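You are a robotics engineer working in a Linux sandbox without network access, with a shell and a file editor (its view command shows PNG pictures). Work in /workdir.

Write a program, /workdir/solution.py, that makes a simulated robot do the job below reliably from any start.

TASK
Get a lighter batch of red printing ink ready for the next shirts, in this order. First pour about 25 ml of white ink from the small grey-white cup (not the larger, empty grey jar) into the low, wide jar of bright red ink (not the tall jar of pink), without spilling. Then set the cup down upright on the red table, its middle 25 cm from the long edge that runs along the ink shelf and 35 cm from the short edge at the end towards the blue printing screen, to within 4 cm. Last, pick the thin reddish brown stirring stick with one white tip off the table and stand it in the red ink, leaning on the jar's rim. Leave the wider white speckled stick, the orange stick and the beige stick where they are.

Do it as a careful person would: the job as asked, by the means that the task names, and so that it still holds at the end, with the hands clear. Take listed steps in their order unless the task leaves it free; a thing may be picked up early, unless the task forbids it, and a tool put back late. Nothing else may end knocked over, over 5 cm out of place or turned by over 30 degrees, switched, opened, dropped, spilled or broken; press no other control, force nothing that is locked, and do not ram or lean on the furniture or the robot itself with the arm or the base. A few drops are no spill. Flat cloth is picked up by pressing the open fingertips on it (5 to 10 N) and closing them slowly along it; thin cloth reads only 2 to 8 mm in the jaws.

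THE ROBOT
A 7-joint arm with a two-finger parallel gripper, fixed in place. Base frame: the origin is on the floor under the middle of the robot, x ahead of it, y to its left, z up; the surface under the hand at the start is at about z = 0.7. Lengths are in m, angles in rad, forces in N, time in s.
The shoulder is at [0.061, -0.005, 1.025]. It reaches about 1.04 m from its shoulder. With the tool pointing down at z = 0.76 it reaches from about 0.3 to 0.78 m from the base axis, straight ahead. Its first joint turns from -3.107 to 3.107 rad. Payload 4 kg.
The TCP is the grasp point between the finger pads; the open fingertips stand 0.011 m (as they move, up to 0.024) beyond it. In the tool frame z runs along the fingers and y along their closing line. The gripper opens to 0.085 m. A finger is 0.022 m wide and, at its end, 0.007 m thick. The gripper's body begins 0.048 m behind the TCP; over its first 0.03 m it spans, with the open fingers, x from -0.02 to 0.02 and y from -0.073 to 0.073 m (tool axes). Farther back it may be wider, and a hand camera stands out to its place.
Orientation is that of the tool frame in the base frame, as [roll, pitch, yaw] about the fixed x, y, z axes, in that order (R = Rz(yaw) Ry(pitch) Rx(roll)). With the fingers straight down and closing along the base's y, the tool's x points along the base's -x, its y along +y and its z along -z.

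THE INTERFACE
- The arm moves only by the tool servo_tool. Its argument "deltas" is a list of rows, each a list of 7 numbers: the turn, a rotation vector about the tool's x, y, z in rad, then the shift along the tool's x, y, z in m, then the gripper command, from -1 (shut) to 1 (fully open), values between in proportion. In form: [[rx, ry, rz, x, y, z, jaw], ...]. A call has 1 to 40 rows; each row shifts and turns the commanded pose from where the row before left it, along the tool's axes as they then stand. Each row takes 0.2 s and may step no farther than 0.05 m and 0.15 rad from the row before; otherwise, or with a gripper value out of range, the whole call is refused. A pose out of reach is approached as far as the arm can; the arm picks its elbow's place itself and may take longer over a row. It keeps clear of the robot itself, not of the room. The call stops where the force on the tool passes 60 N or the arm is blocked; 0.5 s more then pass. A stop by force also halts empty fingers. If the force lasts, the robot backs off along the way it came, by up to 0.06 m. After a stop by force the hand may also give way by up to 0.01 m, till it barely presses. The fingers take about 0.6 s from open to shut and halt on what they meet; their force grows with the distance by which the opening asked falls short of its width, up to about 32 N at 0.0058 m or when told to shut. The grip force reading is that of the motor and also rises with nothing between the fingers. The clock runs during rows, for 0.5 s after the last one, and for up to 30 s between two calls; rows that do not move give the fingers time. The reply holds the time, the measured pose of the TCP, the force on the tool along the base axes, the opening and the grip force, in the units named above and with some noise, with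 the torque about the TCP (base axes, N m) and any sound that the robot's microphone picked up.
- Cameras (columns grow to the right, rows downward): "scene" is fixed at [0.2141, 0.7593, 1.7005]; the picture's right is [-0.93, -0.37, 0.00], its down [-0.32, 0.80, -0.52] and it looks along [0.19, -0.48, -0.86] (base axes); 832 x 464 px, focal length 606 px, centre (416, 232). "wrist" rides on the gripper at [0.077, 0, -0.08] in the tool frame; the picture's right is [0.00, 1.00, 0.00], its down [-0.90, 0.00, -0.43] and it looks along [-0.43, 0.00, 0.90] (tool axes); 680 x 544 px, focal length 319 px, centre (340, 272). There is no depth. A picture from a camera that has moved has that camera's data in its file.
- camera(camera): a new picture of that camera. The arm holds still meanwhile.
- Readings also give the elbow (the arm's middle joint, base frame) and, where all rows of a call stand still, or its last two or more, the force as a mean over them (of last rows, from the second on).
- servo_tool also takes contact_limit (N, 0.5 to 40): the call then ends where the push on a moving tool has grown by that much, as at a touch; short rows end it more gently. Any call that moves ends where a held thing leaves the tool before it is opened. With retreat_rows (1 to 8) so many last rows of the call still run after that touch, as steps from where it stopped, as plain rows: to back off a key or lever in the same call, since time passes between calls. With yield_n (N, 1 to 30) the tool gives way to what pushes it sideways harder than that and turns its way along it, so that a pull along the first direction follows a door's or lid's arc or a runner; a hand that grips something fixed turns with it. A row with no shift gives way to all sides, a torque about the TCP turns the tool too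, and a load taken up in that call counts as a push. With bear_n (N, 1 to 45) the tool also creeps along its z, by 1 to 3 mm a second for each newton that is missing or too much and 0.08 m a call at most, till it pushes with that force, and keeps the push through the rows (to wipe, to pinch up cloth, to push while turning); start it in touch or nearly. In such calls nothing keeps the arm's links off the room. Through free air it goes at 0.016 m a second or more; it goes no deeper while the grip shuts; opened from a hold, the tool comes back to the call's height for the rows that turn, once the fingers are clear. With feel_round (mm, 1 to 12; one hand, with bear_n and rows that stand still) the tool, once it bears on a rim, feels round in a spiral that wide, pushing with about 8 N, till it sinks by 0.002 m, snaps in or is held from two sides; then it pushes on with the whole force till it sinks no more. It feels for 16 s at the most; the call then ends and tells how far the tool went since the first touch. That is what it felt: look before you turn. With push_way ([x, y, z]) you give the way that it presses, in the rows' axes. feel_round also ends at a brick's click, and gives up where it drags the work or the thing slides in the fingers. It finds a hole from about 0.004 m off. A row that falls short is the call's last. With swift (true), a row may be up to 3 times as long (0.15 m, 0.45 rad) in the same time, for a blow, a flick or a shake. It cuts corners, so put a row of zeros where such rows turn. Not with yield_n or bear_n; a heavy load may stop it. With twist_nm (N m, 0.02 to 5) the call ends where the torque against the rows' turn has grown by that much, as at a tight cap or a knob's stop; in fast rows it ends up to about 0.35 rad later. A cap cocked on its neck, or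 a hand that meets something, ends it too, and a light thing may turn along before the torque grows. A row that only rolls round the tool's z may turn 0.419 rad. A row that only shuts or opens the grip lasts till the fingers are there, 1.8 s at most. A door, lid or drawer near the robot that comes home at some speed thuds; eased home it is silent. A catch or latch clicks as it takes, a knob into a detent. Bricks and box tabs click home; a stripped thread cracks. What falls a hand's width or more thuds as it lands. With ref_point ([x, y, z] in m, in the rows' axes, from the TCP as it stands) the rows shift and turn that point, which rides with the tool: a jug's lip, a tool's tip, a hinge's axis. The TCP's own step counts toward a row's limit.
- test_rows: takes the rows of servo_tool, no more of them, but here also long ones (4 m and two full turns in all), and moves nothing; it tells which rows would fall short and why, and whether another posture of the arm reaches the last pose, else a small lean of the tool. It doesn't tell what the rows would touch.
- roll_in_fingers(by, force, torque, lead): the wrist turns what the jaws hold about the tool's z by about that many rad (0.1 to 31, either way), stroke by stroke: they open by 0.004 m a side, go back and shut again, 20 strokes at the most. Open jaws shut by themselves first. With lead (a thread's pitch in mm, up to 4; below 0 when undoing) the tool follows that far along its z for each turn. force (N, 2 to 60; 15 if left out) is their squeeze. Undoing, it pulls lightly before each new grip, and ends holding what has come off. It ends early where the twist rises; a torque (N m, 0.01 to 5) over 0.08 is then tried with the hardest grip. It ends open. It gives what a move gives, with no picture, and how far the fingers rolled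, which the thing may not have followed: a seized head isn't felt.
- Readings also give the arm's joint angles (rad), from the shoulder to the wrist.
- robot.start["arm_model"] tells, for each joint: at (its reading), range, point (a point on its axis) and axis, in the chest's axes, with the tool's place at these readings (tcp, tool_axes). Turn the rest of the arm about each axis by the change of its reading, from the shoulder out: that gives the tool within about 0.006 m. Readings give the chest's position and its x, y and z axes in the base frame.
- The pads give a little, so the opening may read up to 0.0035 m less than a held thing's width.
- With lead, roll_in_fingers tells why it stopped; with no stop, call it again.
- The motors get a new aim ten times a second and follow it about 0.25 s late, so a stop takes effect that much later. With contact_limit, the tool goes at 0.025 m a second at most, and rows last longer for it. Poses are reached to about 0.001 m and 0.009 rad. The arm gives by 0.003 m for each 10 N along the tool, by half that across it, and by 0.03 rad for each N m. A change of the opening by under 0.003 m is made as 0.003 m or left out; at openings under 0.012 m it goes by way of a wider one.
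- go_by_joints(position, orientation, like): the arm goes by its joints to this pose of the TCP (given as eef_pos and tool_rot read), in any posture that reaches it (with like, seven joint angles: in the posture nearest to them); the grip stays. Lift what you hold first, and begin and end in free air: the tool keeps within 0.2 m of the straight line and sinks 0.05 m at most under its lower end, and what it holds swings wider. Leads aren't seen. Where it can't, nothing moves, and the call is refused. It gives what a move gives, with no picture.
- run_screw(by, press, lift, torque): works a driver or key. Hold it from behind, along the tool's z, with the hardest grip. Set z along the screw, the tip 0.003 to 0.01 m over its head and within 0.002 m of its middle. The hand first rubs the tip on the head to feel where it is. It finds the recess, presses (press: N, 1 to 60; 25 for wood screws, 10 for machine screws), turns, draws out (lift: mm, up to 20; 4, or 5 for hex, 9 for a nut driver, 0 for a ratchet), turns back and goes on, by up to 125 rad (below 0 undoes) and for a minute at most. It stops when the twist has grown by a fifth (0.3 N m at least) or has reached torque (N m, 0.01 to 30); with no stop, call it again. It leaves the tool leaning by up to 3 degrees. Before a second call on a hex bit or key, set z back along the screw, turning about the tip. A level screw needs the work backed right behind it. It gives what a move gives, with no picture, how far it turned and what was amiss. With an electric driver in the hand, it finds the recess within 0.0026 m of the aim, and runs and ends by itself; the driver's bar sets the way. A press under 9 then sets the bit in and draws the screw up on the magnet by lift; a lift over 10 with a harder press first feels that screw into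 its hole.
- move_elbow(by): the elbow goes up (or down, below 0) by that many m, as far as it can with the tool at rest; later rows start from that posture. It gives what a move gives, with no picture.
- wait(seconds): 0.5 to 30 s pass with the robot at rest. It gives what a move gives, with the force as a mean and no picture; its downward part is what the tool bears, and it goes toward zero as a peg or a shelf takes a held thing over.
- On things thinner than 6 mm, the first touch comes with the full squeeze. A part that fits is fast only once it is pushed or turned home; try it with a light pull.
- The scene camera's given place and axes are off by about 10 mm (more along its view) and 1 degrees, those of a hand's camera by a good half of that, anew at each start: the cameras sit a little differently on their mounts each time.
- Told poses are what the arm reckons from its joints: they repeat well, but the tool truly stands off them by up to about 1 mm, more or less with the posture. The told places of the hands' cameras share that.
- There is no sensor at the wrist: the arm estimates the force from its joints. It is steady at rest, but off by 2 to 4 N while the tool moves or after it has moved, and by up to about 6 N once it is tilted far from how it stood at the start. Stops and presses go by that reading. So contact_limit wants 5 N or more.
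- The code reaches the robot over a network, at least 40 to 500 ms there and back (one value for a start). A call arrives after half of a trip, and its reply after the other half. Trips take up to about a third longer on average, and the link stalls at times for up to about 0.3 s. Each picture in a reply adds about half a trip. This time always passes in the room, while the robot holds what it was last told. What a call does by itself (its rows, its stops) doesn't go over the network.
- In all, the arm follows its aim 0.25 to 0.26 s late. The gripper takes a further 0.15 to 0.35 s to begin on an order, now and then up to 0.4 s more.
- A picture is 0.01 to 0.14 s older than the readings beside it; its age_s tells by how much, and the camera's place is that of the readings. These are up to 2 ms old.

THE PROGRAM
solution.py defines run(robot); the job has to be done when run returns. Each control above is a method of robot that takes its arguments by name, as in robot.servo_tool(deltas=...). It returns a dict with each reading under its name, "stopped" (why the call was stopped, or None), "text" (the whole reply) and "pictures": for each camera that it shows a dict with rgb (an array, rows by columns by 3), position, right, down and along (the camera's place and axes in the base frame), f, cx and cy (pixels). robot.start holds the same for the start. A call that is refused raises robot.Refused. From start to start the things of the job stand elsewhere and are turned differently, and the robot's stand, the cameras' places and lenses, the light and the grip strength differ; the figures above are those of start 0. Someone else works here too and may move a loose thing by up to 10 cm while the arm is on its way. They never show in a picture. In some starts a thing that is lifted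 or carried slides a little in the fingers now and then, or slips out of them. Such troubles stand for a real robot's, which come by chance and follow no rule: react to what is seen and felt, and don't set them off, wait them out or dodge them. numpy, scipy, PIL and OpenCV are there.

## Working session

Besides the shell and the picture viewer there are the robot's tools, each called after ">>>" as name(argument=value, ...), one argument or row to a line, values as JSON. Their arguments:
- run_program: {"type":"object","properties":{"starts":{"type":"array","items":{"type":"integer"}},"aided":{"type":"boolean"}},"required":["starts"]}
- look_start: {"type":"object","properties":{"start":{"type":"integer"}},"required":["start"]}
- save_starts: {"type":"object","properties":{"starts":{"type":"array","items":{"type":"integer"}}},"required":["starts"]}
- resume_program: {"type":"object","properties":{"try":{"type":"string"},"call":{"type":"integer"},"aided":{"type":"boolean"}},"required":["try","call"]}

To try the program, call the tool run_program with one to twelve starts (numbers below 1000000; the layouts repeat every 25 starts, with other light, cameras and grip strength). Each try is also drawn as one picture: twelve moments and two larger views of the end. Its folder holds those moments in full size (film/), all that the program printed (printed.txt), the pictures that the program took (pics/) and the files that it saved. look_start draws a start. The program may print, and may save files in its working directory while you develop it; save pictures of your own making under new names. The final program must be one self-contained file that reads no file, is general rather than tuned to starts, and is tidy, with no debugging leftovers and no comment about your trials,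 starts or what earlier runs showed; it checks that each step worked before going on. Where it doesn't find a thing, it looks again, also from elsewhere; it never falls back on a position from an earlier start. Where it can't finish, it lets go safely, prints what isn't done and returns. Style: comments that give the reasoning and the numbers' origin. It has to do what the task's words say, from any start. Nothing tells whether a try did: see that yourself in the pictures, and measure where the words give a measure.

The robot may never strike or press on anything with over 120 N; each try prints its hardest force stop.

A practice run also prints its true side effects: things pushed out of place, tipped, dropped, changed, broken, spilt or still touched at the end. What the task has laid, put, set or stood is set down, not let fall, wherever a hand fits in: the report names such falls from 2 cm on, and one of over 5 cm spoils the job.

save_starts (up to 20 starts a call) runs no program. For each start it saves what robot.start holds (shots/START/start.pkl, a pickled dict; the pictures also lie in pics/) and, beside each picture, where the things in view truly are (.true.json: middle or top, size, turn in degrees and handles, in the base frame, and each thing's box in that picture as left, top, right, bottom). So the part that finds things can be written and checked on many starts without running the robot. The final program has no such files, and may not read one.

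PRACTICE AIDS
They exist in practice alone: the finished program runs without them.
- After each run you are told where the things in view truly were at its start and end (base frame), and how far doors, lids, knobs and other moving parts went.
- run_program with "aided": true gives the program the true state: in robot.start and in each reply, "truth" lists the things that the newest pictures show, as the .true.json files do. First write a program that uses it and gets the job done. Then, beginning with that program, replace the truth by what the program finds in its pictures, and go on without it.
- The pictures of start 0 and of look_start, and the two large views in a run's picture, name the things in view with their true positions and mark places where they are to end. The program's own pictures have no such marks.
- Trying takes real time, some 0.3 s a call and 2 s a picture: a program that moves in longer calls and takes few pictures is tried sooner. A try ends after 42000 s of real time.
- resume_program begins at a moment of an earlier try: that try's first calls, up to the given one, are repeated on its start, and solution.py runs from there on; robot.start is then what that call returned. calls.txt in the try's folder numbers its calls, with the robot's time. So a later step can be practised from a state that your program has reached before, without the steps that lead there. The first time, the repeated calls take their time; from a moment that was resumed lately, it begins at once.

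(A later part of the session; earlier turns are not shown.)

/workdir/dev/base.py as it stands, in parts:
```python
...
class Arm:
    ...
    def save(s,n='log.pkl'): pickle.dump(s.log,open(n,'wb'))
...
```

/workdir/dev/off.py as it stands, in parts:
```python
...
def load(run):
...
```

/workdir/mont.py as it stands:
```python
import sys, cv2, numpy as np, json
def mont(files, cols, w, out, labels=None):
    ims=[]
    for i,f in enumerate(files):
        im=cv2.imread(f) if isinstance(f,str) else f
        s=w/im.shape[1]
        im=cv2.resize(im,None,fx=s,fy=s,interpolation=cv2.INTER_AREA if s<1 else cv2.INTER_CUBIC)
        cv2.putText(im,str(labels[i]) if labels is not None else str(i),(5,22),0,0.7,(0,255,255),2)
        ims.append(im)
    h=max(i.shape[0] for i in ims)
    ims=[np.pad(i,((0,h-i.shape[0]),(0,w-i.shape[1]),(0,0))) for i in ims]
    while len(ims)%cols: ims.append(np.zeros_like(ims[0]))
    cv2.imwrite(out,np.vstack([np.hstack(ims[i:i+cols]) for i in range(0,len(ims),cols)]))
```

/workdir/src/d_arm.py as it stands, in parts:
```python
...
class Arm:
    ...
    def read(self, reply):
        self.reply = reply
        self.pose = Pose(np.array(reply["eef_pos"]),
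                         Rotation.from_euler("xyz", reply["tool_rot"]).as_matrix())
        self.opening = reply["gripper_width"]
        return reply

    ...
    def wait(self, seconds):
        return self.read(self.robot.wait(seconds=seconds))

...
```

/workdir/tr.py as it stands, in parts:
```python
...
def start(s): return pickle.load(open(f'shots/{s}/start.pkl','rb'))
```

View /workdir/v/m.png

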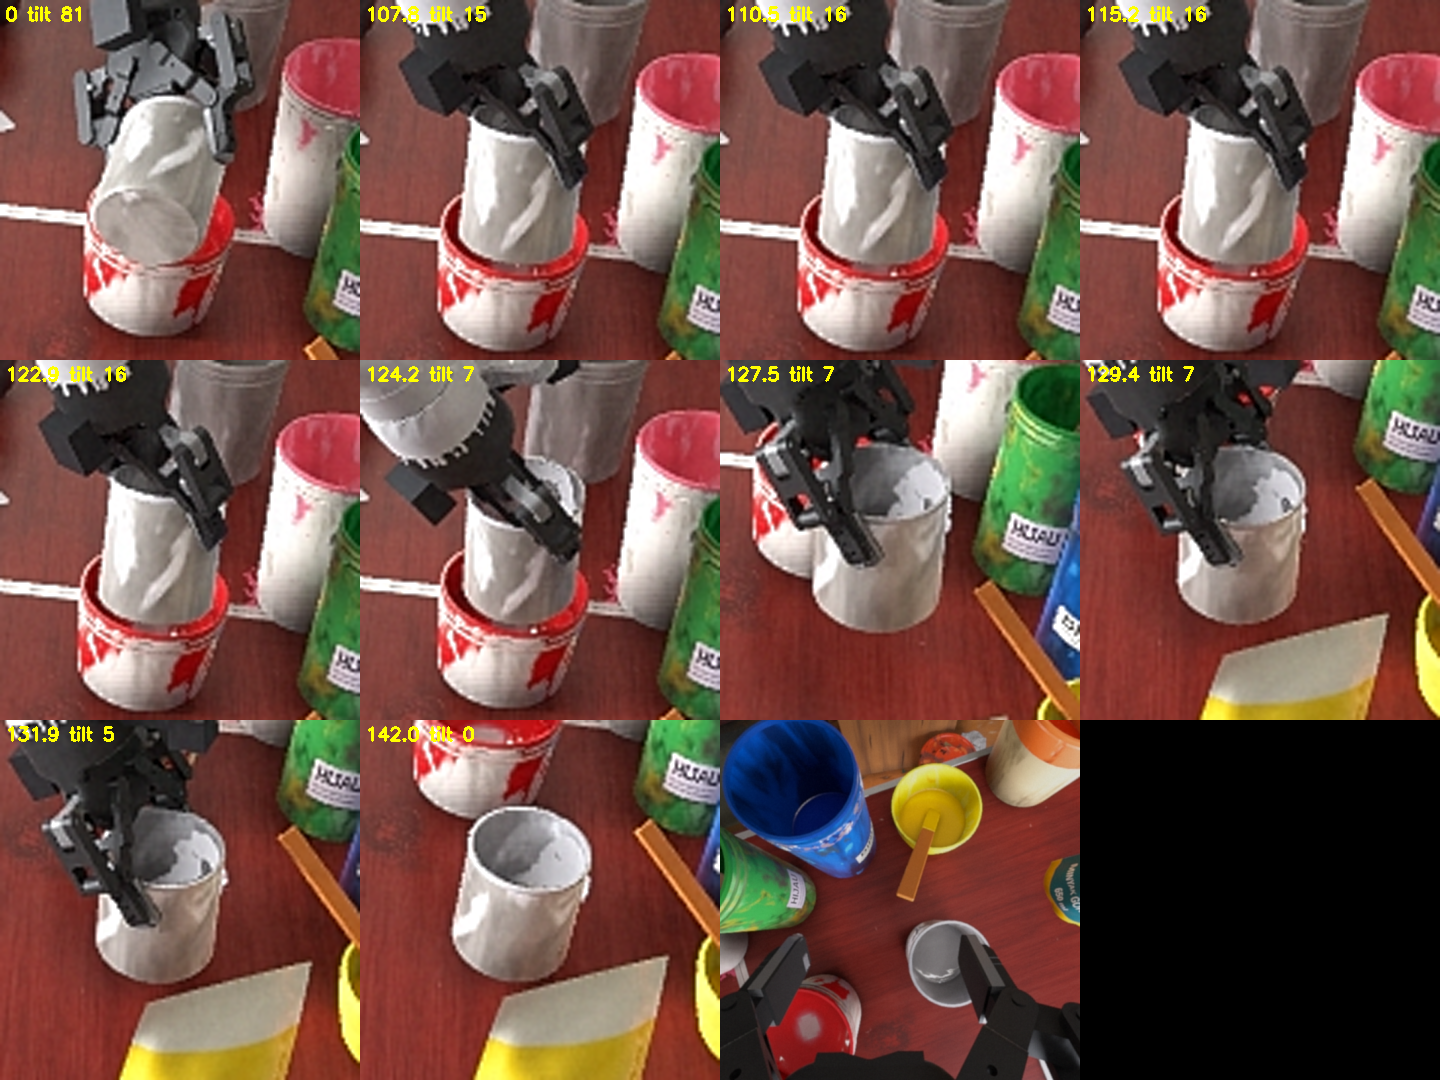

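```bash
cd /workdir && cat t70.py; cat t66.py; ls runs/023_start127/pics | tr '\n' ' '; ls runs/023_start127/film; cat runs/022_start130/trace.txt | tail -32
```

```text
exec(open('dev/off.py').read())
from mont import mont
ims=[];lab=[]
for run in sys.argv[1:]:
    V,S,m=load(run)
    i=[k for k,v in enumerate(V) if 'set_cup_down/check_cup' in v.tag][-1]
    T={t['name']:t for w in V for t in (w.truth or [])}
    c=np.array(T['white mixing cup']['centre'])-[0,0,0.02]
    n=0
    for v in V[i+1:]:
        if not v.sees(c[None,None])[0,0] or n==4: continue
        p=np.clip(v.project(c).astype(int),[80,80],[600,464]); n+=1
        ims.append((255*(v.rgb[p[1]-80:p[1]+80,p[0]-80:p[0]+80,::-1]/255)**0.8).astype(np.uint8).copy()); lab.append(f"{run[1:3]} {run[9:]} {v.read['t']}")
    while len(ims)%4: ims.append(ims[-1]*0); lab.append('')
mont(ims,4,400,'v/m.png',lab)
exec(open('dev/off.py').read())
from mont import mont
ims=[];lab=[]
for pat in sys.argv[1:]:
  for f in sorted(glob.glob(f'runs/{pat}/log.pkl')):
    run=f.split('/')[1]
    V,S,m=load(run)
    i=[k for k,v in enumerate(V) if 'set_cup_down/check_cup' in v.tag]
    if not i: continue
    v=V[-1]
    T={t['name']:t for w in V for t in (w.truth or [])}
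    if 'white mixing cup' not in T: continue
    mid=(np.array(T['white mixing cup']['centre'])+T['red ink jar']['centre'])/2
    if not v.sees(at_height(T['white mixing cup']['centre'],0.7)[None,None])[0,0]: v=V[i[-1]+1]
    c=np.clip(v.project(at_height(mid,0.7)).astype(int),[150,110],[530,434])
    ims.append(v.rgb[c[1]-110:c[1]+110,c[0]-150:c[0]+150,::-1].astype(np.uint8).copy()); lab.append(run[1:3]+' '+run[9:])
mont(ims,5,390,'v/m.png',lab)
000_scene.json 000_scene.png 000_wrist.json 000_wrist.png 004_wrist.json 004_wrist.png 006_wrist.json 006_wrist.png 009_wrist.json 009_wrist.png 011_wrist.json 011_wrist.png 014_wrist.json 014_wrist.png 016_wrist.json 016_wrist.png 019_wrist.json 019_wrist.png 022_wrist.json 022_wrist.png 024_wrist.json 024_wrist.png 027_wrist.json 027_wrist.png 030_wrist.json 030_wrist.png 033_wrist.json 033_wrist.png 036_wrist.json 036_wrist.png 039_wrist.json 039_wrist.png 042_wrist.json 042_wrist.png 045_wrist.json 045_wrist.png 050_wrist.json 050_wrist.png 052_wrist.json 052_wrist.png 056_wrist.json 056_wrist.png 057_wrist.json 057_wrist.png 059_wrist.json 059_wrist.png 061_wrist.json 061_wrist.png 064_wrist.json 064_wrist.png 066_wrist.json 066_wrist.png 070_wrist.json 070_wrist.png 077_wrist.json 077_wrist.png 080_wrist.json 080_wrist.png 091_wrist.json 091_wrist.png 093_wrist.json 093_wrist.png 100_wrist.json 100_wrist.png 108_wrist.json 108_wrist.png 109_wrist.json 109_wrist.png 111_wrist.json 111_wrist.png 123_wrist.json 123_wrist.png 00_0s.png
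01_14s.png
02_31s.png
03_49s.png
04_64s.png
05_77s.png
06_90s.png
07_105s.png
08_130s.png
09_160s.png
10_182s.png
11_196s.png
[75.2] see: ('cup', 0.3, [2.3, 1.5, 1.5])
[75.2] choose: ('take the cup', [1], 'az', 55, 'room', 43.4, 'stretch', 0.8)
[80.0] see: ('cup', 1.6, [1.0, 0.5, 1.5])
[85.8] see: ('cup', 1.1, [1.7, -0.3, 1.5])
[91.7] check_cup: ('hold', [0.4, -0.7, -21.4], 'ml', 138.8, 'w', 0.08, 32.8, ([1.3, -0.5, 1.4], 0))
[95.5] stop in attempt/pour/take_cup/move: stopped in row 12: the held thing left the tool; the command [0.2695, 0.3284, 0.8853]
[113.6] see: ('cup', 2.8, [2.0, 1.0, 0.0])
[113.6] choose: ('take the cup', [1], 'az', 54, 'room', 43.5, 'stretch', 0.4)
[118.3] see: ('cup', 1.6, [0.8, -0.1, 0.0])
[123.9] see: ('cup', 0.9, [1.6, -0.3, 0.0])
[130.1] check_cup: ('hold', [0.0, -0.3, -22.2], 'ml', 139.0, 'w', 0.0784, 32.3, ([0.8, 0.0, 1.2], 0))
[133.8] check_cup: ('hold', [-0.1, -0.5, -22.3], 'ml', 139.7, 'w', 0.0784, 32.4, ([1.4, 0.1, 1.7], 0))
[133.8] choose: ('pour', [3, -20], 'az', 46, 'room', 30.0, 'stretch', 0.0)
[136.9] check_cup: ('hold', [-0.3, 0.1, -21.8], 'ml', 138.1, 'w', 0.0784, 32.8, ([1.9, -0.1, 1.5], 1))
[136.9] see: ('red jar', 1.9, [0.6, -0.0, 2.0])
   match 0.99[141.1] watch_tipped_cup: ('paste', 'tilt', 53.0, 'true', 53, [-0.1, -0.3, -22.3], 0.0776)
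   match 0.95[143.4] watch_tipped_cup: ('paste', 'tilt', 74.92, 'true', 75, [-0.3, -0.5, -22.8], 0.0776)
   match 0.98[145.3] watch_tipped_cup: ('paste', 'tilt', 76.49, 'true', 76, [0.1, -0.5, -22.2], 0.0776)
   match 0.98[147.3] watch_tipped_cup: ('paste', 'tilt', 75.98, 'true', 76, [0.3, -0.5, -22.4], 0.0776)
   white 12[154.2] drain: (np.True_, 'aim', 76.2, 'fill', 138.1)
[158.0] choose: ('set the cup down', [[-6.5, -11.3, 0.0], 50], 'az', 30, 'room', 30.6, 'stretch', 0.0)
[161.4] check_cup: ('hold', [-0.2, 0.7, -20.6], 'ml', None, 'w', 0.0776, 30.2, ([-0.3, -1.1, 1.8], 3))
[164.1] check_cup: ('hold', [0.3, -0.1, -20.6], 'ml', None, 'w', 0.0776, 29.7, ([-0.7, -1.1, 1.5], 3))
[167.3] stop in _run_code/attempt/set_cup_down/feel: stopped in row 9: the force on the tool changed by as much a [0.5863, 0.3413, 0.7767]
[184.5] see: ('cup', 5.6, [2.0, 0.8, 0.0])
[184.5] search_stick: ([0.8, 0.1, -2.0], 45.6, -45.0)
[187.4] search_stick: ([3.0, 0.3, -2.0], 45.0, -45.0)
[187.4] choose: ('take the stick', [], 'az', 9, 'room', 162.7, 'stretch', 0.0)
[199.4] stop in attempt/stand_stick/take_stick/feel: stopped in row 8: the force on the tool changed by as much a [0.4409, 0.0717, 0.7237]
[205.5] choose: ('stand the stick in the jar', [-27, 0], 'az', 49, 'room', 27.5, 'stretch', 0.0)
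[211.0] see: ('red jar', 2.6, [3.2, -0.1, 2.0])
[234.8] see: ('red jar', 1.5, [2.5, 1.1, 2.0])
```

```bash
cd /workdir && python t70.py 023_start127 022_start130 && python - <<'EOF'
from PIL import Image
a=Image.open('/workdir/v/m.png'); print(a.size)
ims=[Image.open(f'/workdir/runs/023_start127/film/{n}') for n in ('07_105s.png','08_130s.png','09_160s.png')]
print(ims[0].size)
EOF
```

```text
(1600, 800)
(640, 400)
```

View /workdir/v/m.png

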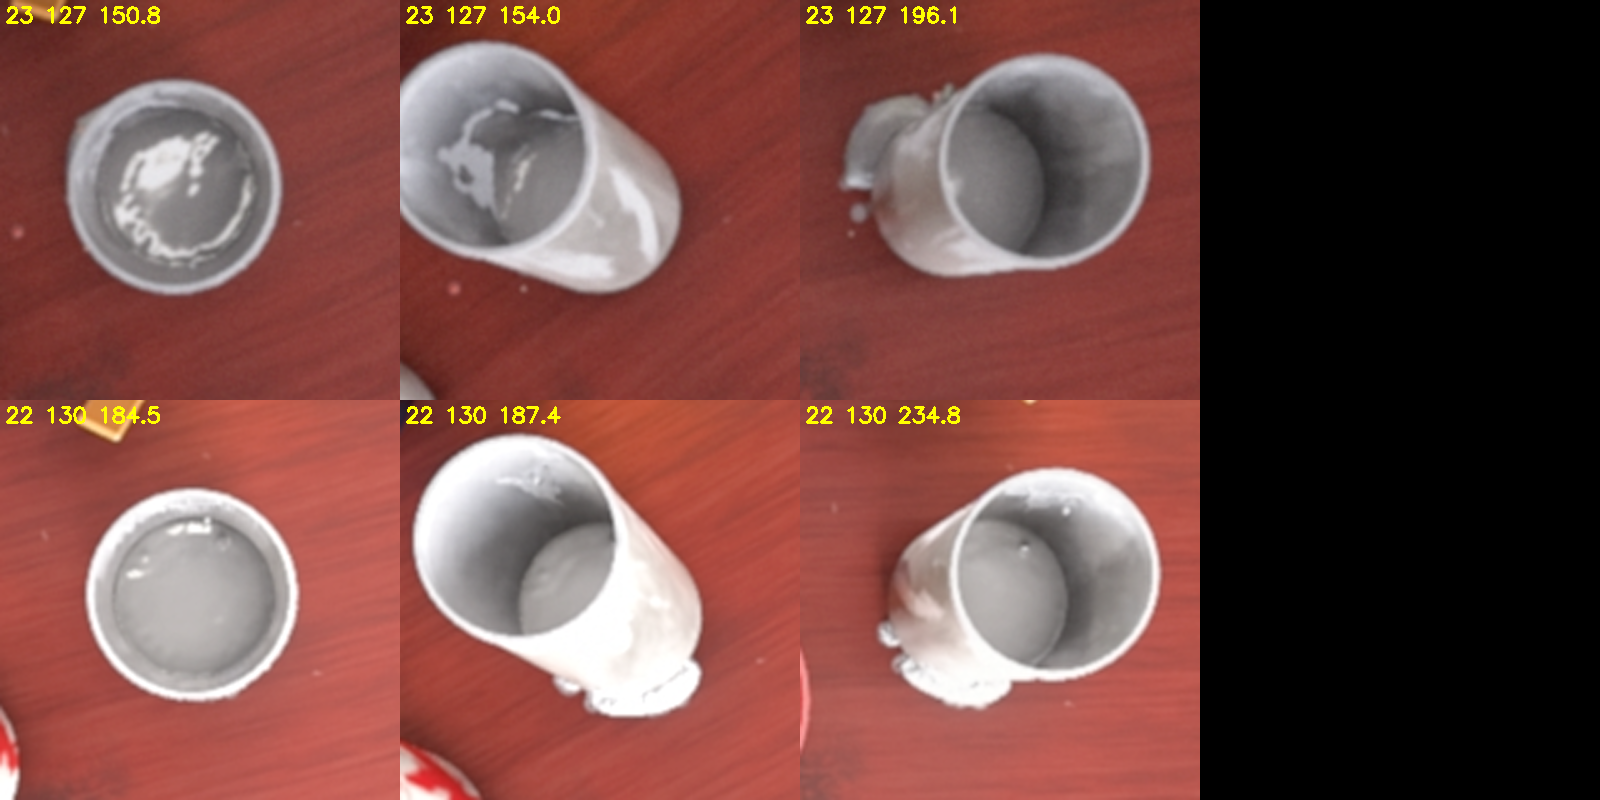

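```bash
cd /workdir && cat > t73.py <<'EOF'
import sys, pickle, glob, numpy as np
for pat in sys.argv[1:]:
  for f in sorted(glob.glob(f'runs/{pat}/log.pkl')):
    log=pickle.load(open(f,'rb'))
    idx=[i for i,(tag,d) in enumerate(log) if 'set_cup_down/feel' in tag]
    if not idx: continue
    i=idx[-1]
    def cup(d):
        c=[t for t in d.get('truth') or [] if t['name']=='white mixing cup']
        return c[0] if c else None
    b=cup(log[i-1][1]); s=log[i][1]
    after=[cup(d) for tag,d in log[i+4:] if d['call'][0]=='camera' and cup(d)]
    fs=[np.round(d['contact_force'],1).tolist() for tag,d in log[i-2:i+4] if 'contact_force' in d]
    print(f.split('/')[1], 'tilt',b and b['tilt'], 'z',s['eef_pos'][2], 'moved', b and after and np.round((np.array(after[0]['centre'])-b['centre'])[:2]*1e3).tolist(), 'F',fs[:3], 'w',s['gripper_width'])
EOF
python t73.py '021_*' '022_*' '023_*'; python - <<'EOF'
import pickle
log=pickle.load(open('/workdir/runs/023_start127/log.pkl','rb'))
for tag,d in log:
    if 'set_cup_down' in tag and d['call'][0]!='camera': print(tag, d['text'][:420].replace('\n',' | '))
EOF
```

```text
021_start100 tilt 0 z 0.7733 moved [2.0, -2.0] F [[-3.2, -0.4, -1.1], [-3.3, 0.3, 1.3], [-2.3, 0.1, 0.7]] w 0.0794
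021_start101 tilt 0 z 0.776 moved [-1.0, 1.0] F [[0.4, 2.0, 0.0], [1.8, 2.5, 1.5], [2.1, 2.8, 1.1]] w 0.0793
021_start102 tilt 0 z 0.7745 moved [1.0, -2.0] F [[0.4, -0.3, -1.8], [0.1, -0.3, -1.3], [1.1, -1.2, -1.6]] w 0.0777
021_start104 tilt 1 z 0.774 moved [-1.0, 1.0] F [[-0.3, 2.1, -1.2], [-0.7, 1.5, 2.1], [-1.1, 0.9, 1.7]] w 0.0771
021_start105 tilt 0 z 0.7747 moved [-1.0, 0.0] F [[2.0, -0.9, -3.5], [1.6, -1.7, -1.7], [1.9, -0.9, -2.3]] w 0.08
021_start106 tilt 0 z 0.7743 moved [-1.0, 1.0] F [[-3.0, -0.2, -0.7], [-2.8, -1.0, 2.8], [-2.9, -1.0, 0.5]] w 0.0783
021_start108 tilt 0 z 0.7735 moved [0.0, 1.0] F [[-2.4, 1.3, -1.2], [-3.9, 1.7, -1.9], [-3.9, 1.7, -1.3]] w 0.0774
021_start109 tilt 0 z 0.7733 moved [-1.0, 1.0] F [[1.1, 0.4, -2.4], [1.4, 0.3, -0.6], [2.4, 1.2, -0.8]] w 0.0783
021_start111 tilt 4 z 0.7739 moved [0.0, -2.0] F [[1.0, -1.2, -0.5], [1.1, -0.5, 2.4], [1.3, -0.2, 2.3]] w 0.0796
021_start53 tilt 0 z 0.7727 moved [0.0, 0.0] F [[1.2, 0.6, -2.8], [0.7, 0.9, -1.1], [1.5, 0.6, -0.6]] w 0.0784
022_start107 tilt 0 z 0.7761 moved [0.0, 0.0] F [[-2.3, -1.4, 0.3], [-3.8, -1.9, 1.2], [-3.4, -2.2, 1.2]] w 0.0775
022_start110 tilt 0 z 0.7735 moved [0.0, 1.0] F [[-1.5, 2.3, -3.2], [-1.4, 0.5, -3.9], [-1.3, 0.7, -3.4]] w 0.0802
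022_start111 tilt 0 z 0.7714 moved [-1.0, 0.0] F [[1.2, -1.2, -1.8], [1.0, -0.2, 1.4], [1.5, -0.8, 1.2]] w 0.0796
022_start125 tilt 0 z 0.7737 moved [1.0, 1.0] F [[-0.5, -0.9, -2.9], [0.0, -1.4, -0.4], [0.7, -1.6, -0.4]] w 0.0796
022_start126 tilt 0 z 0.7734 moved [0.0, -1.0] F [[-0.1, 0.5, -2.3], [-1.0, 1.4, 1.4], [0.1, 1.4, 0.3]] w 0.08
022_start127 tilt 2 z 0.7758 moved [0.0, 0.0] F [[1.0, -0.1, -1.5], [1.2, 1.6, -0.7], [0.5, 1.1, 0.4]] w 0.077
022_start128 tilt 0 z 0.774 moved [-1.0, -1.0] F [[-1.7, 1.7, -2.2], [-0.9, -1.3, 0.1], [0.3, 0.8, 0.8]] w 0.0784
022_start129 tilt 0 z 0.7737 moved [0.0, -1.0] F [[-0.1, -2.1, 0.1], [-0.4, -0.3, 0.6], [-0.6, 0.2, 0.5]] w 0.0792
022_start130 tilt 3 z 0.7767 moved [3.0, 2.0] F [[-0.7, -1.4, 0.8], [-0.6, 0.1, 0.7], [-0.5, -0.1, 3.0]] w 0.0776
022_start131 tilt 1 z 0.7814 moved [0.0, 2.0] F [[-2.9, -1.8, -2.7], [-3.0, -2.7, -3.2], [-3.3, -2.8, -2.0]] w 0.0772
022_start133 tilt 0 z 0.7727 moved [0.0, 0.0] F [[0.4, 0.0, -1.7], [-0.3, -0.1, -1.6], [-0.1, 0.2, -1.6]] w 0.0788
022_start134 tilt 0 z 0.7735 moved [0.0, 0.0] F [[1.5, -1.5, -1.8], [0.9, -0.5, 0.6], [1.5, -0.5, 0.7]] w 0.0788
023_start106 tilt 0 z 0.773 moved [1.0, -1.0] F [[-2.2, -0.1, 1.0], [-2.5, 0.2, 2.2], [-1.3, 0.5, 1.3]] w 0.0783
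023_start107 tilt 0 z 0.7739 moved [0.0, 1.0] F [[-2.6, -2.2, -1.2], [-1.3, -3.4, 1.6], [-1.1, -3.4, 1.4]] w 0.0799
023_start108 tilt 1 z 0.7731 moved [0.0, 0.0] F [[-1.8, 0.4, -2.9], [-2.8, -0.1, -1.3], [-2.3, 0.1, -2.2]] w 0.0781
023_start110 tilt 0 z 0.7755 moved [0.0, 0.0] F [[-0.4, 2.1, -4.6], [-2.4, 2.3, -2.5], [-2.2, 2.0, -3.1]] w 0.0787
023_start111 tilt 0 z 0.7716 moved [0.0, -1.0] F [[2.5, -1.4, -0.9], [-0.6, -0.1, 1.8], [-0.6, -0.1, 1.9]] w 0.0796
023_start127 tilt 3 z 0.774 moved [0.0, -1.0] F [[0.7, 0.5, -1.3], [1.2, 1.2, -0.6], [1.2, 0.4, 1.3]] w 0.0778
023_start130 tilt 1 z 0.7783 moved [0.0, 0.0] F [[0.1, 0.4, 2.2], [-0.3, -0.3, 0.6], [-0.3, -0.1, 2.3]] w 0.0776
023_start131 tilt 0 z 0.7743 moved [0.0, 0.0] F [[-3.4, -2.2, -3.9], [-2.3, -2.6, -1.3], [-1.8, -2.6, -1.6]] w 0.0783
023_start132 tilt 0 z 0.7732 moved [-1.0, 0.0] F [[1.1, -1.3, -0.6], [0.8, -1.6, 0.9], [0.1, -2.2, 1.3]] w 0.078
023_start135 tilt 0 z 0.7722 moved [0.0, -1.0] F [[0.2, 0.1, -1.3], [-0.1, 0.5, -0.5], [-0.1, 0.5, -0.6]] w 0.0801
023_start137 tilt 0 z 0.7711 moved [0.0, 0.0] F [[0.0, -0.5, -1.3], [0.4, -1.7, -0.5], [1.6, -1.3, -0.7]] w 0.0781
attempt/set_cup_down/travel/move t: 128.0 | eef_pos: [0.7583, 0.3019, 0.8825] | tool_rot: [3.136, -0.632, 0.39] | contact_force: [1.6, 0.9, -1.7] | wrist_torque: [0.05, 0.11, 0.07] | gripper_width: 0.0778 | gripper_force: 26.3 | joint angles: [0.88, 1.018, 0.983, 1.325, 1.831, -0.724, -2.339] | elbow: [0.2961, 0.2729, 1.2409] | joints allow a turn about the tool's z of: [0.698, -6.109] | chest position: [-0.0001, -0.0001, 1.0248] | chest axes: [[1.0, 0.0, 0.0], [0.0, 1.0
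_run_code/attempt/set_cup_down/move t: 130.1 | eef_pos: [0.7599, 0.2993, 0.7923] | tool_rot: [-3.138, -0.627, 0.367] | contact_force: [0.7, 0.5, -1.3] | wrist_torque: [-0.07, 0.08, 0.09] | gripper_width: 0.0778 | gripper_force: 26.3 | joint angles: [0.833, 1.127, 0.857, 1.36, 1.66, -0.588, -2.183] | elbow: [0.3231, 0.278, 1.201] | joints allow a turn about the tool's z of: [0.873, -6.109] | chest position: [-0.0001, -0.0001, 1.0248] | chest axes: [[1.0, 0.0, 0.0], [0.0, 1.0
_run_code/attempt/set_cup_down/feel t: 133.1 | eef_pos: [0.7599, 0.2994, 0.774] | tool_rot: [3.14, -0.627, 0.384] | contact_force: [1.2, 1.2, -0.6] | wrist_torque: [-0.09, 0.26, 0.17] | gripper_width: 0.0778 | gripper_force: 26.1 | joint angles: [0.824, 1.155, 0.841, 1.361, 1.602, -0.576, -2.119] | elbow: [0.3279, 0.279, 1.1899] | joints allow a turn about the tool's z of: [0.873, -6.109] | chest position: [-0.0001, -0.0001, 1.0248] | chest axes: [[1.0, 0.0, 0.0], [0.0, 1.0
attempt/set_cup_down/let_go/grip t: 134.2 | eef_pos: [0.7586, 0.2995, 0.7744] | tool_rot: [3.14, -0.627, 0.384] | contact_force: [1.2, 0.4, 1.3] | mean force: [1.12, 0.68, 0.45] | wrist_torque: [-0.13, 0.2, 0.21] | gripper_width: 0.0853 | gripper_force: 0.1 | joint angles: [0.826, 1.152, 0.84, 1.367, 1.6, -0.574, -2.114] | elbow: [0.328, 0.279, 1.1921] | joints allow a turn about the tool's z of: [0.873, -6.109] | chest position: [-0.0001, -0.0001, 1.0248] | chest axes: [[
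set_cup_down/let_go/grip/wait t: 135.3 | eef_pos: [0.7586, 0.2994, 0.7741] | tool_rot: [3.14, -0.627, 0.384] | contact_force: [1.2, 0.4, 1.5] | mean force: [1.24, 0.44, 1.38] | wrist_torque: [-0.14, 0.22, 0.2] | gripper_width: 0.0853 | gripper_force: 0.0 | joint angles: [0.826, 1.152, 0.84, 1.367, 1.6, -0.574, -2.114] | elbow: [0.328, 0.2789, 1.1909] | chest position: [-0.0001, -0.0001, 1.0248] | chest axes: [[1.0, 0.0, 0.0], [0.0, 1.0, 0.0], [0.0, 0.0, 1.0]]
_run_code/attempt/set_cup_down/let_go t: 137.3 | eef_pos: [0.7322, 0.2885, 0.8149] | tool_rot: [3.142, -0.628, 0.382] | contact_force: [0.4, 0.8, -0.7] | wrist_torque: [0.08, -0.02, -0.08] | gripper_width: 0.0853 | gripper_force: 0.1 | joint angles: [0.866, 1.042, 0.857, 1.485, 1.628, -0.581, -2.079] | elbow: [0.3031, 0.2729, 1.2332] | joints allow a turn about the tool's z of: [0.873, -6.109] | chest position: [-0.0001, -0.0001, 1.0248] | chest axes: [[1.0, 0.0, 0.0], [0.0, 
attempt/set_cup_down/let_go/rise t: 139.7 | eef_pos: [0.7315, 0.2879, 0.9898] | tool_rot: [3.14, -0.625, 0.384] | contact_force: [1.0, 2.0, -1.3] | wrist_torque: [-0.07, 0.0, -0.19] | gripper_width: 0.0853 | gripper_force: 0.1 | joint angles: [0.941, 0.852, 1.094, 1.316, 2.021, -0.873, -2.473] | elbow: [0.2559, 0.2529, 1.2981] | joints allow a turn about the tool's z of: [0.524, -6.109] | chest position: [-0.0001, -0.0001, 1.0248] | chest axes: [[1.0, 0.0, 0.0], [0.0, 1.
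attempt/set_cup_down/let_go/grip t: 140.4 | eef_pos: [0.7316, 0.288, 0.9894] | tool_rot: [3.14, -0.626, 0.382] | contact_force: [0.9, 2.0, -1.4] | mean force: [0.94, 2.03, -1.33] | wrist_torque: [-0.06, -0.02, -0.19] | gripper_width: 0.0853 | gripper_force: 0.0 | joint angles: [0.939, 0.852, 1.094, 1.318, 2.019, -0.871, -2.471] | elbow: [0.2559, 0.2529, 1.2981] | joints allow a turn about the tool's z of: [0.524, -6.109] | chest position: [-0.0001, -0.0001, 1.0248] | chest
set_cup_down/let_go/grip/wait t: 141.5 | eef_pos: [0.7316, 0.288, 0.9893] | tool_rot: [3.14, -0.626, 0.382] | contact_force: [1.0, 2.1, -1.3] | mean force: [0.94, 2.03, -1.33] | wrist_torque: [-0.07, -0.01, -0.19] | gripper_width: 0.0853 | gripper_force: 0.1 | joint angles: [0.939, 0.852, 1.093, 1.318, 2.019, -0.871, -2.471] | elbow: [0.2559, 0.2529, 1.2981] | chest position: [-0.0001, -0.0001, 1.0248] | chest axes: [[1.0, 0.0, 0.0], [0.0, 1.0, 0.0], [0.0, 0.0, 1.0]]
```

```bash
cd /workdir && cat > solution.py <<'EOF'
def run(robot):
    print([t for t in robot.start.get('truth', []) if 'cup' in t['name']][:1])
    robot.camera(camera='scene')
    robot.wait(seconds=3)
    robot.camera(camera='scene')
    robot.camera(camera='wrist')
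EOF
```

```text
(no output)
```

>>> resume_program(
  try="023_start127",
  call=70,
  aided=true,
)

```text
start 127: the program ran to its end; ended at 155 s after 4 calls; force stops 0; side effects: none; picture: runs/025_start127/film.png
truly, at the start (base frame, m): white mixing cup middle [0.414, 0.419, 0.747], turned 52.0 degrees; red ink jar middle [0.624, 0.405, 0.743], turned -70.0 degrees; folding table top [0.58, 0.297, 0.7], turned -45.0 degrees; stirring stick middle [0.652, 0.073, 0.702], turned -45.0 degrees; sponge middle [0.274, 0.394, 0.718]; paper sheet middle [0.292, 0.394, 0.7], its own corners [[0.202, 0.314, 0.7], [0.352, 0.29, 0.7], [0.381, 0.474, 0.7], [0.231, 0.498, 0.7]], 100% lying open
truly, at the end (base frame, m): white mixing cup middle [0.758, 0.298, 0.747], turned 37.0 degrees; red ink jar middle [0.624, 0.405, 0.743], turned -70.0 degrees; folding table top [0.58, 0.297, 0.7], turned -45.0 degrees; stirring stick middle [0.652, 0.073, 0.702], turned -45.0 degrees; red jar top [0.624, 0.405, 0.704], turned -70.0 degrees; stirring stick middle [0.881, 0.378, 0.757], turned -86.0 degrees; oil pouch middle [0.915, 0.163, 0.802], turned -45.0 degrees; stirring stick middle [0.743, 0.542, 0.811], turned 179.0 degrees; blue jar middle [0.843, 0.483, 0.778], turned -45.0 degrees; green jar middle [0.742, 0.526, 0.78], turned -45.0 degrees; yellow mixing cup middle [0.924, 0.382, 0.729], turned -45.0 degrees; pink jar middle [0.646, 0.584, 0.778], turned -45.0 degrees; orange jar middle [1.057, 0.291, 0.763], turned -45.0 degrees
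[{'name': 'white mixing cup', 'centre': [0.758, 0.298, 0.747], 'size': [0.08, 0.08, 0.094], 'yaw': 37.0, 'tilt': 0, 'foot_top_z': [0.7, 0.794]}]
```

```bash
cd /workdir && ls runs/025_start127/pics; python - <<'EOF'
from PIL import Image
import glob
f=sorted(glob.glob('/workdir/runs/025_start127/pics/*wrist.png'))[-1]
a=Image.open(f).crop((240,170,440,370)).resize((600,600),Image.BICUBIC)
b=Image.open('/workdir/runs/023_start127/pics/091_wrist.png').crop((240,170,440,370)).resize((600,600),Image.BICUBIC)
m=Image.new('RGB',(1200,600)); m.paste(a,(0,0)); m.paste(b,(600,0)); m.save('/workdir/v/m.png')
EOF
```

```text
093_scene.json
093_scene.png
095_scene.json
095_scene.png
096_wrist.json
096_wrist.png
```

View /workdir/v/m.png

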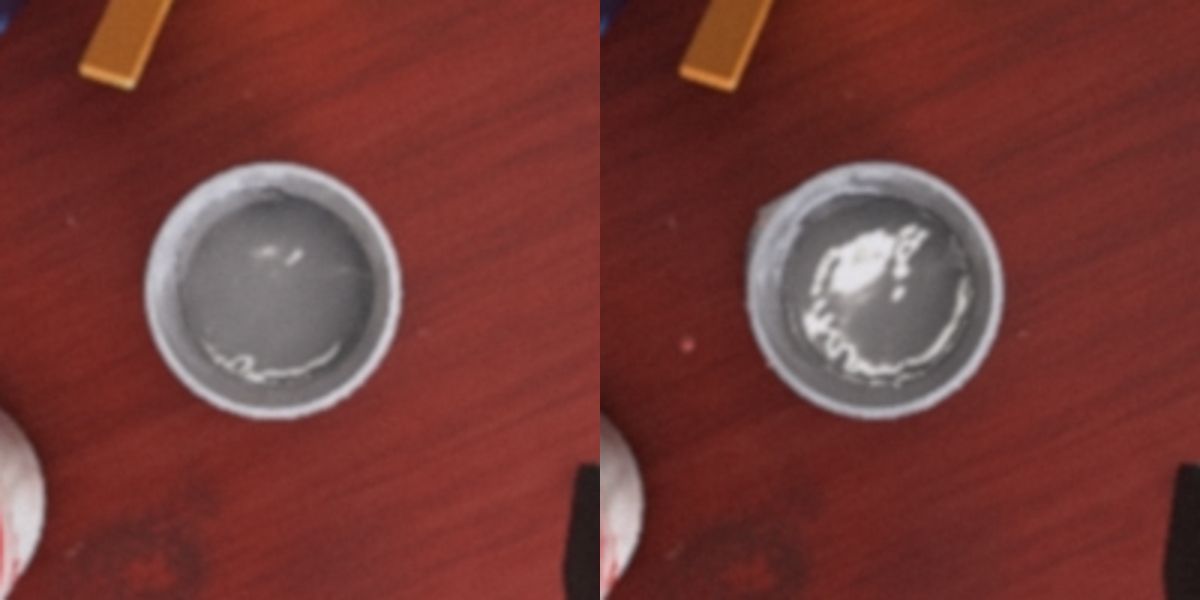

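```bash
cd /workdir && cat dev/off.py; cat t68.py; cat > t74.py <<'EOF'
exec(open('dev/off.py').read())
from mont import mont
ims=[];lab=[]
for run in sys.argv[1:]:
    V,S,m=load(run)
    v=[v for v in V if 'set_cup_down/check_cup' in v.tag][-1]
    T={t['name']:t for t in v.truth}
    ims.append(v.rgb[170:544,150:530,::-1].astype(np.uint8).copy()); lab.append(f"{run[1:3]} {run[9:]} {T['white mixing cup']['tilt']}")
mont(ims,4,450,'v/m.png',lab)
EOF
python t74.py 023_start127 022_start130 021_start111 022_start127 023_start130 023_start108 023_start106 023_start110
```

```text
import pickle,sys,time,glob,os
exec(''.join(open(f).read() for f in sorted(glob.glob('/workdir/src/*.py'))),globals())
def load(run):
    L=pickle.load(open(f'/workdir/runs/{run}/log.pkl','rb')); m=np.zeros(6); V=[]; S=[]; last=None
    for t,d in L:
        if 'eef_pos' in d: last=d
        for c,p in d.get('pictures',{}).items():
            v=View(p,m if c=='wrist' else np.zeros(6)); v.tag=t; v.read=last; v.truth=d.get('truth')
            if c=='wrist':
                R=Rotation.from_euler('xyz',last['tool_rot']).as_matrix(); p0=np.array(last['eef_pos']); v.tool=Pose(p0,R)
                hide_hand(v,p0,R,last['gripper_width'])
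                V.append(v)
            else: S.append(v)
    return V,S,m
def first_truth(V,S):
    T={}
    for v in S+V:
        for t in v.truth or []: T.setdefault((t['name'],tuple(t.get('size',(0,0,0)))),t)
    D={k[0]:t for k,t in T.items() if k[0]!='stirring stick' or k[1][2]==0.215}
    tb=D['folding table']; y=rad(tb['yaw']); O=np.array(tb['top']); A=np.array([heading(y),heading(y+np.pi/2),UP])
    return T,D,O,A
def calib(V,D,m):
    sight={ves:[r for r in [find_rim(v,ves,at_height(D[n]['centre'],0.7+ves.height),0.03) for v in V[1:10]] if r] for ves,n in ((CUP,'white mixing cup'),(JAR,'red ink jar'))}
    m[:],c,ms=solve_mount(sight); return c
def cached(r):
    out=[]
    for d in pickle.load(open(f'/workdir/v/c_{r}.pkl','rb')):
        v=View(dict(rgb=d['rgb'],position=d['place'],right=d['axes'][:,0],down=d['axes'][:,1],along=d['axes'][:,2],f=d['f'],cx=d['mid'][0]+.5,cy=d['mid'][1]+.5),d['mount'])
        v.tool=Pose(*d['tool']); v.tag=d['tag']; v.true=d['true']; v.i=d['i']; v.t=d['t']; v.w=d['w']; hide_hand(v,*v.tool,d['w']); out.append(v)
    return out
import pickle,sys,numpy as np
run=sys.argv[1]; t0=float(sys.argv[2]); t1=float(sys.argv[3]) if len(sys.argv)>3 else 1e9
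log=pickle.load(open(f'runs/{run}/log.pkl','rb'))
from scipy.spatial.transform import Rotation
for i,(tag,d) in enumerate(log):
    t=d.get('t',0)
    if t0<=t<=t1 and 'eef_pos' in d:
        st=[x for x in d.get('truth') or [] if x['name']=='white mixing cup']
        R=Rotation.from_euler('xyz',d['tool_rot']).as_matrix()
        rel=[np.round((np.array(s['centre'])-d['eef_pos'])@R*1e3).tolist() for s in st]
        print(i,t,tag[-32:],d.get('eef_pos'),np.round(np.degrees(d.get('tool_rot',[0]*3))).tolist(),'w',d.get('gripper_width'),d.get('gripper_force'),(d.get('stopped') or '')[:40], [(s['centre'],s.get('tilt')) for s in st],rel)
```

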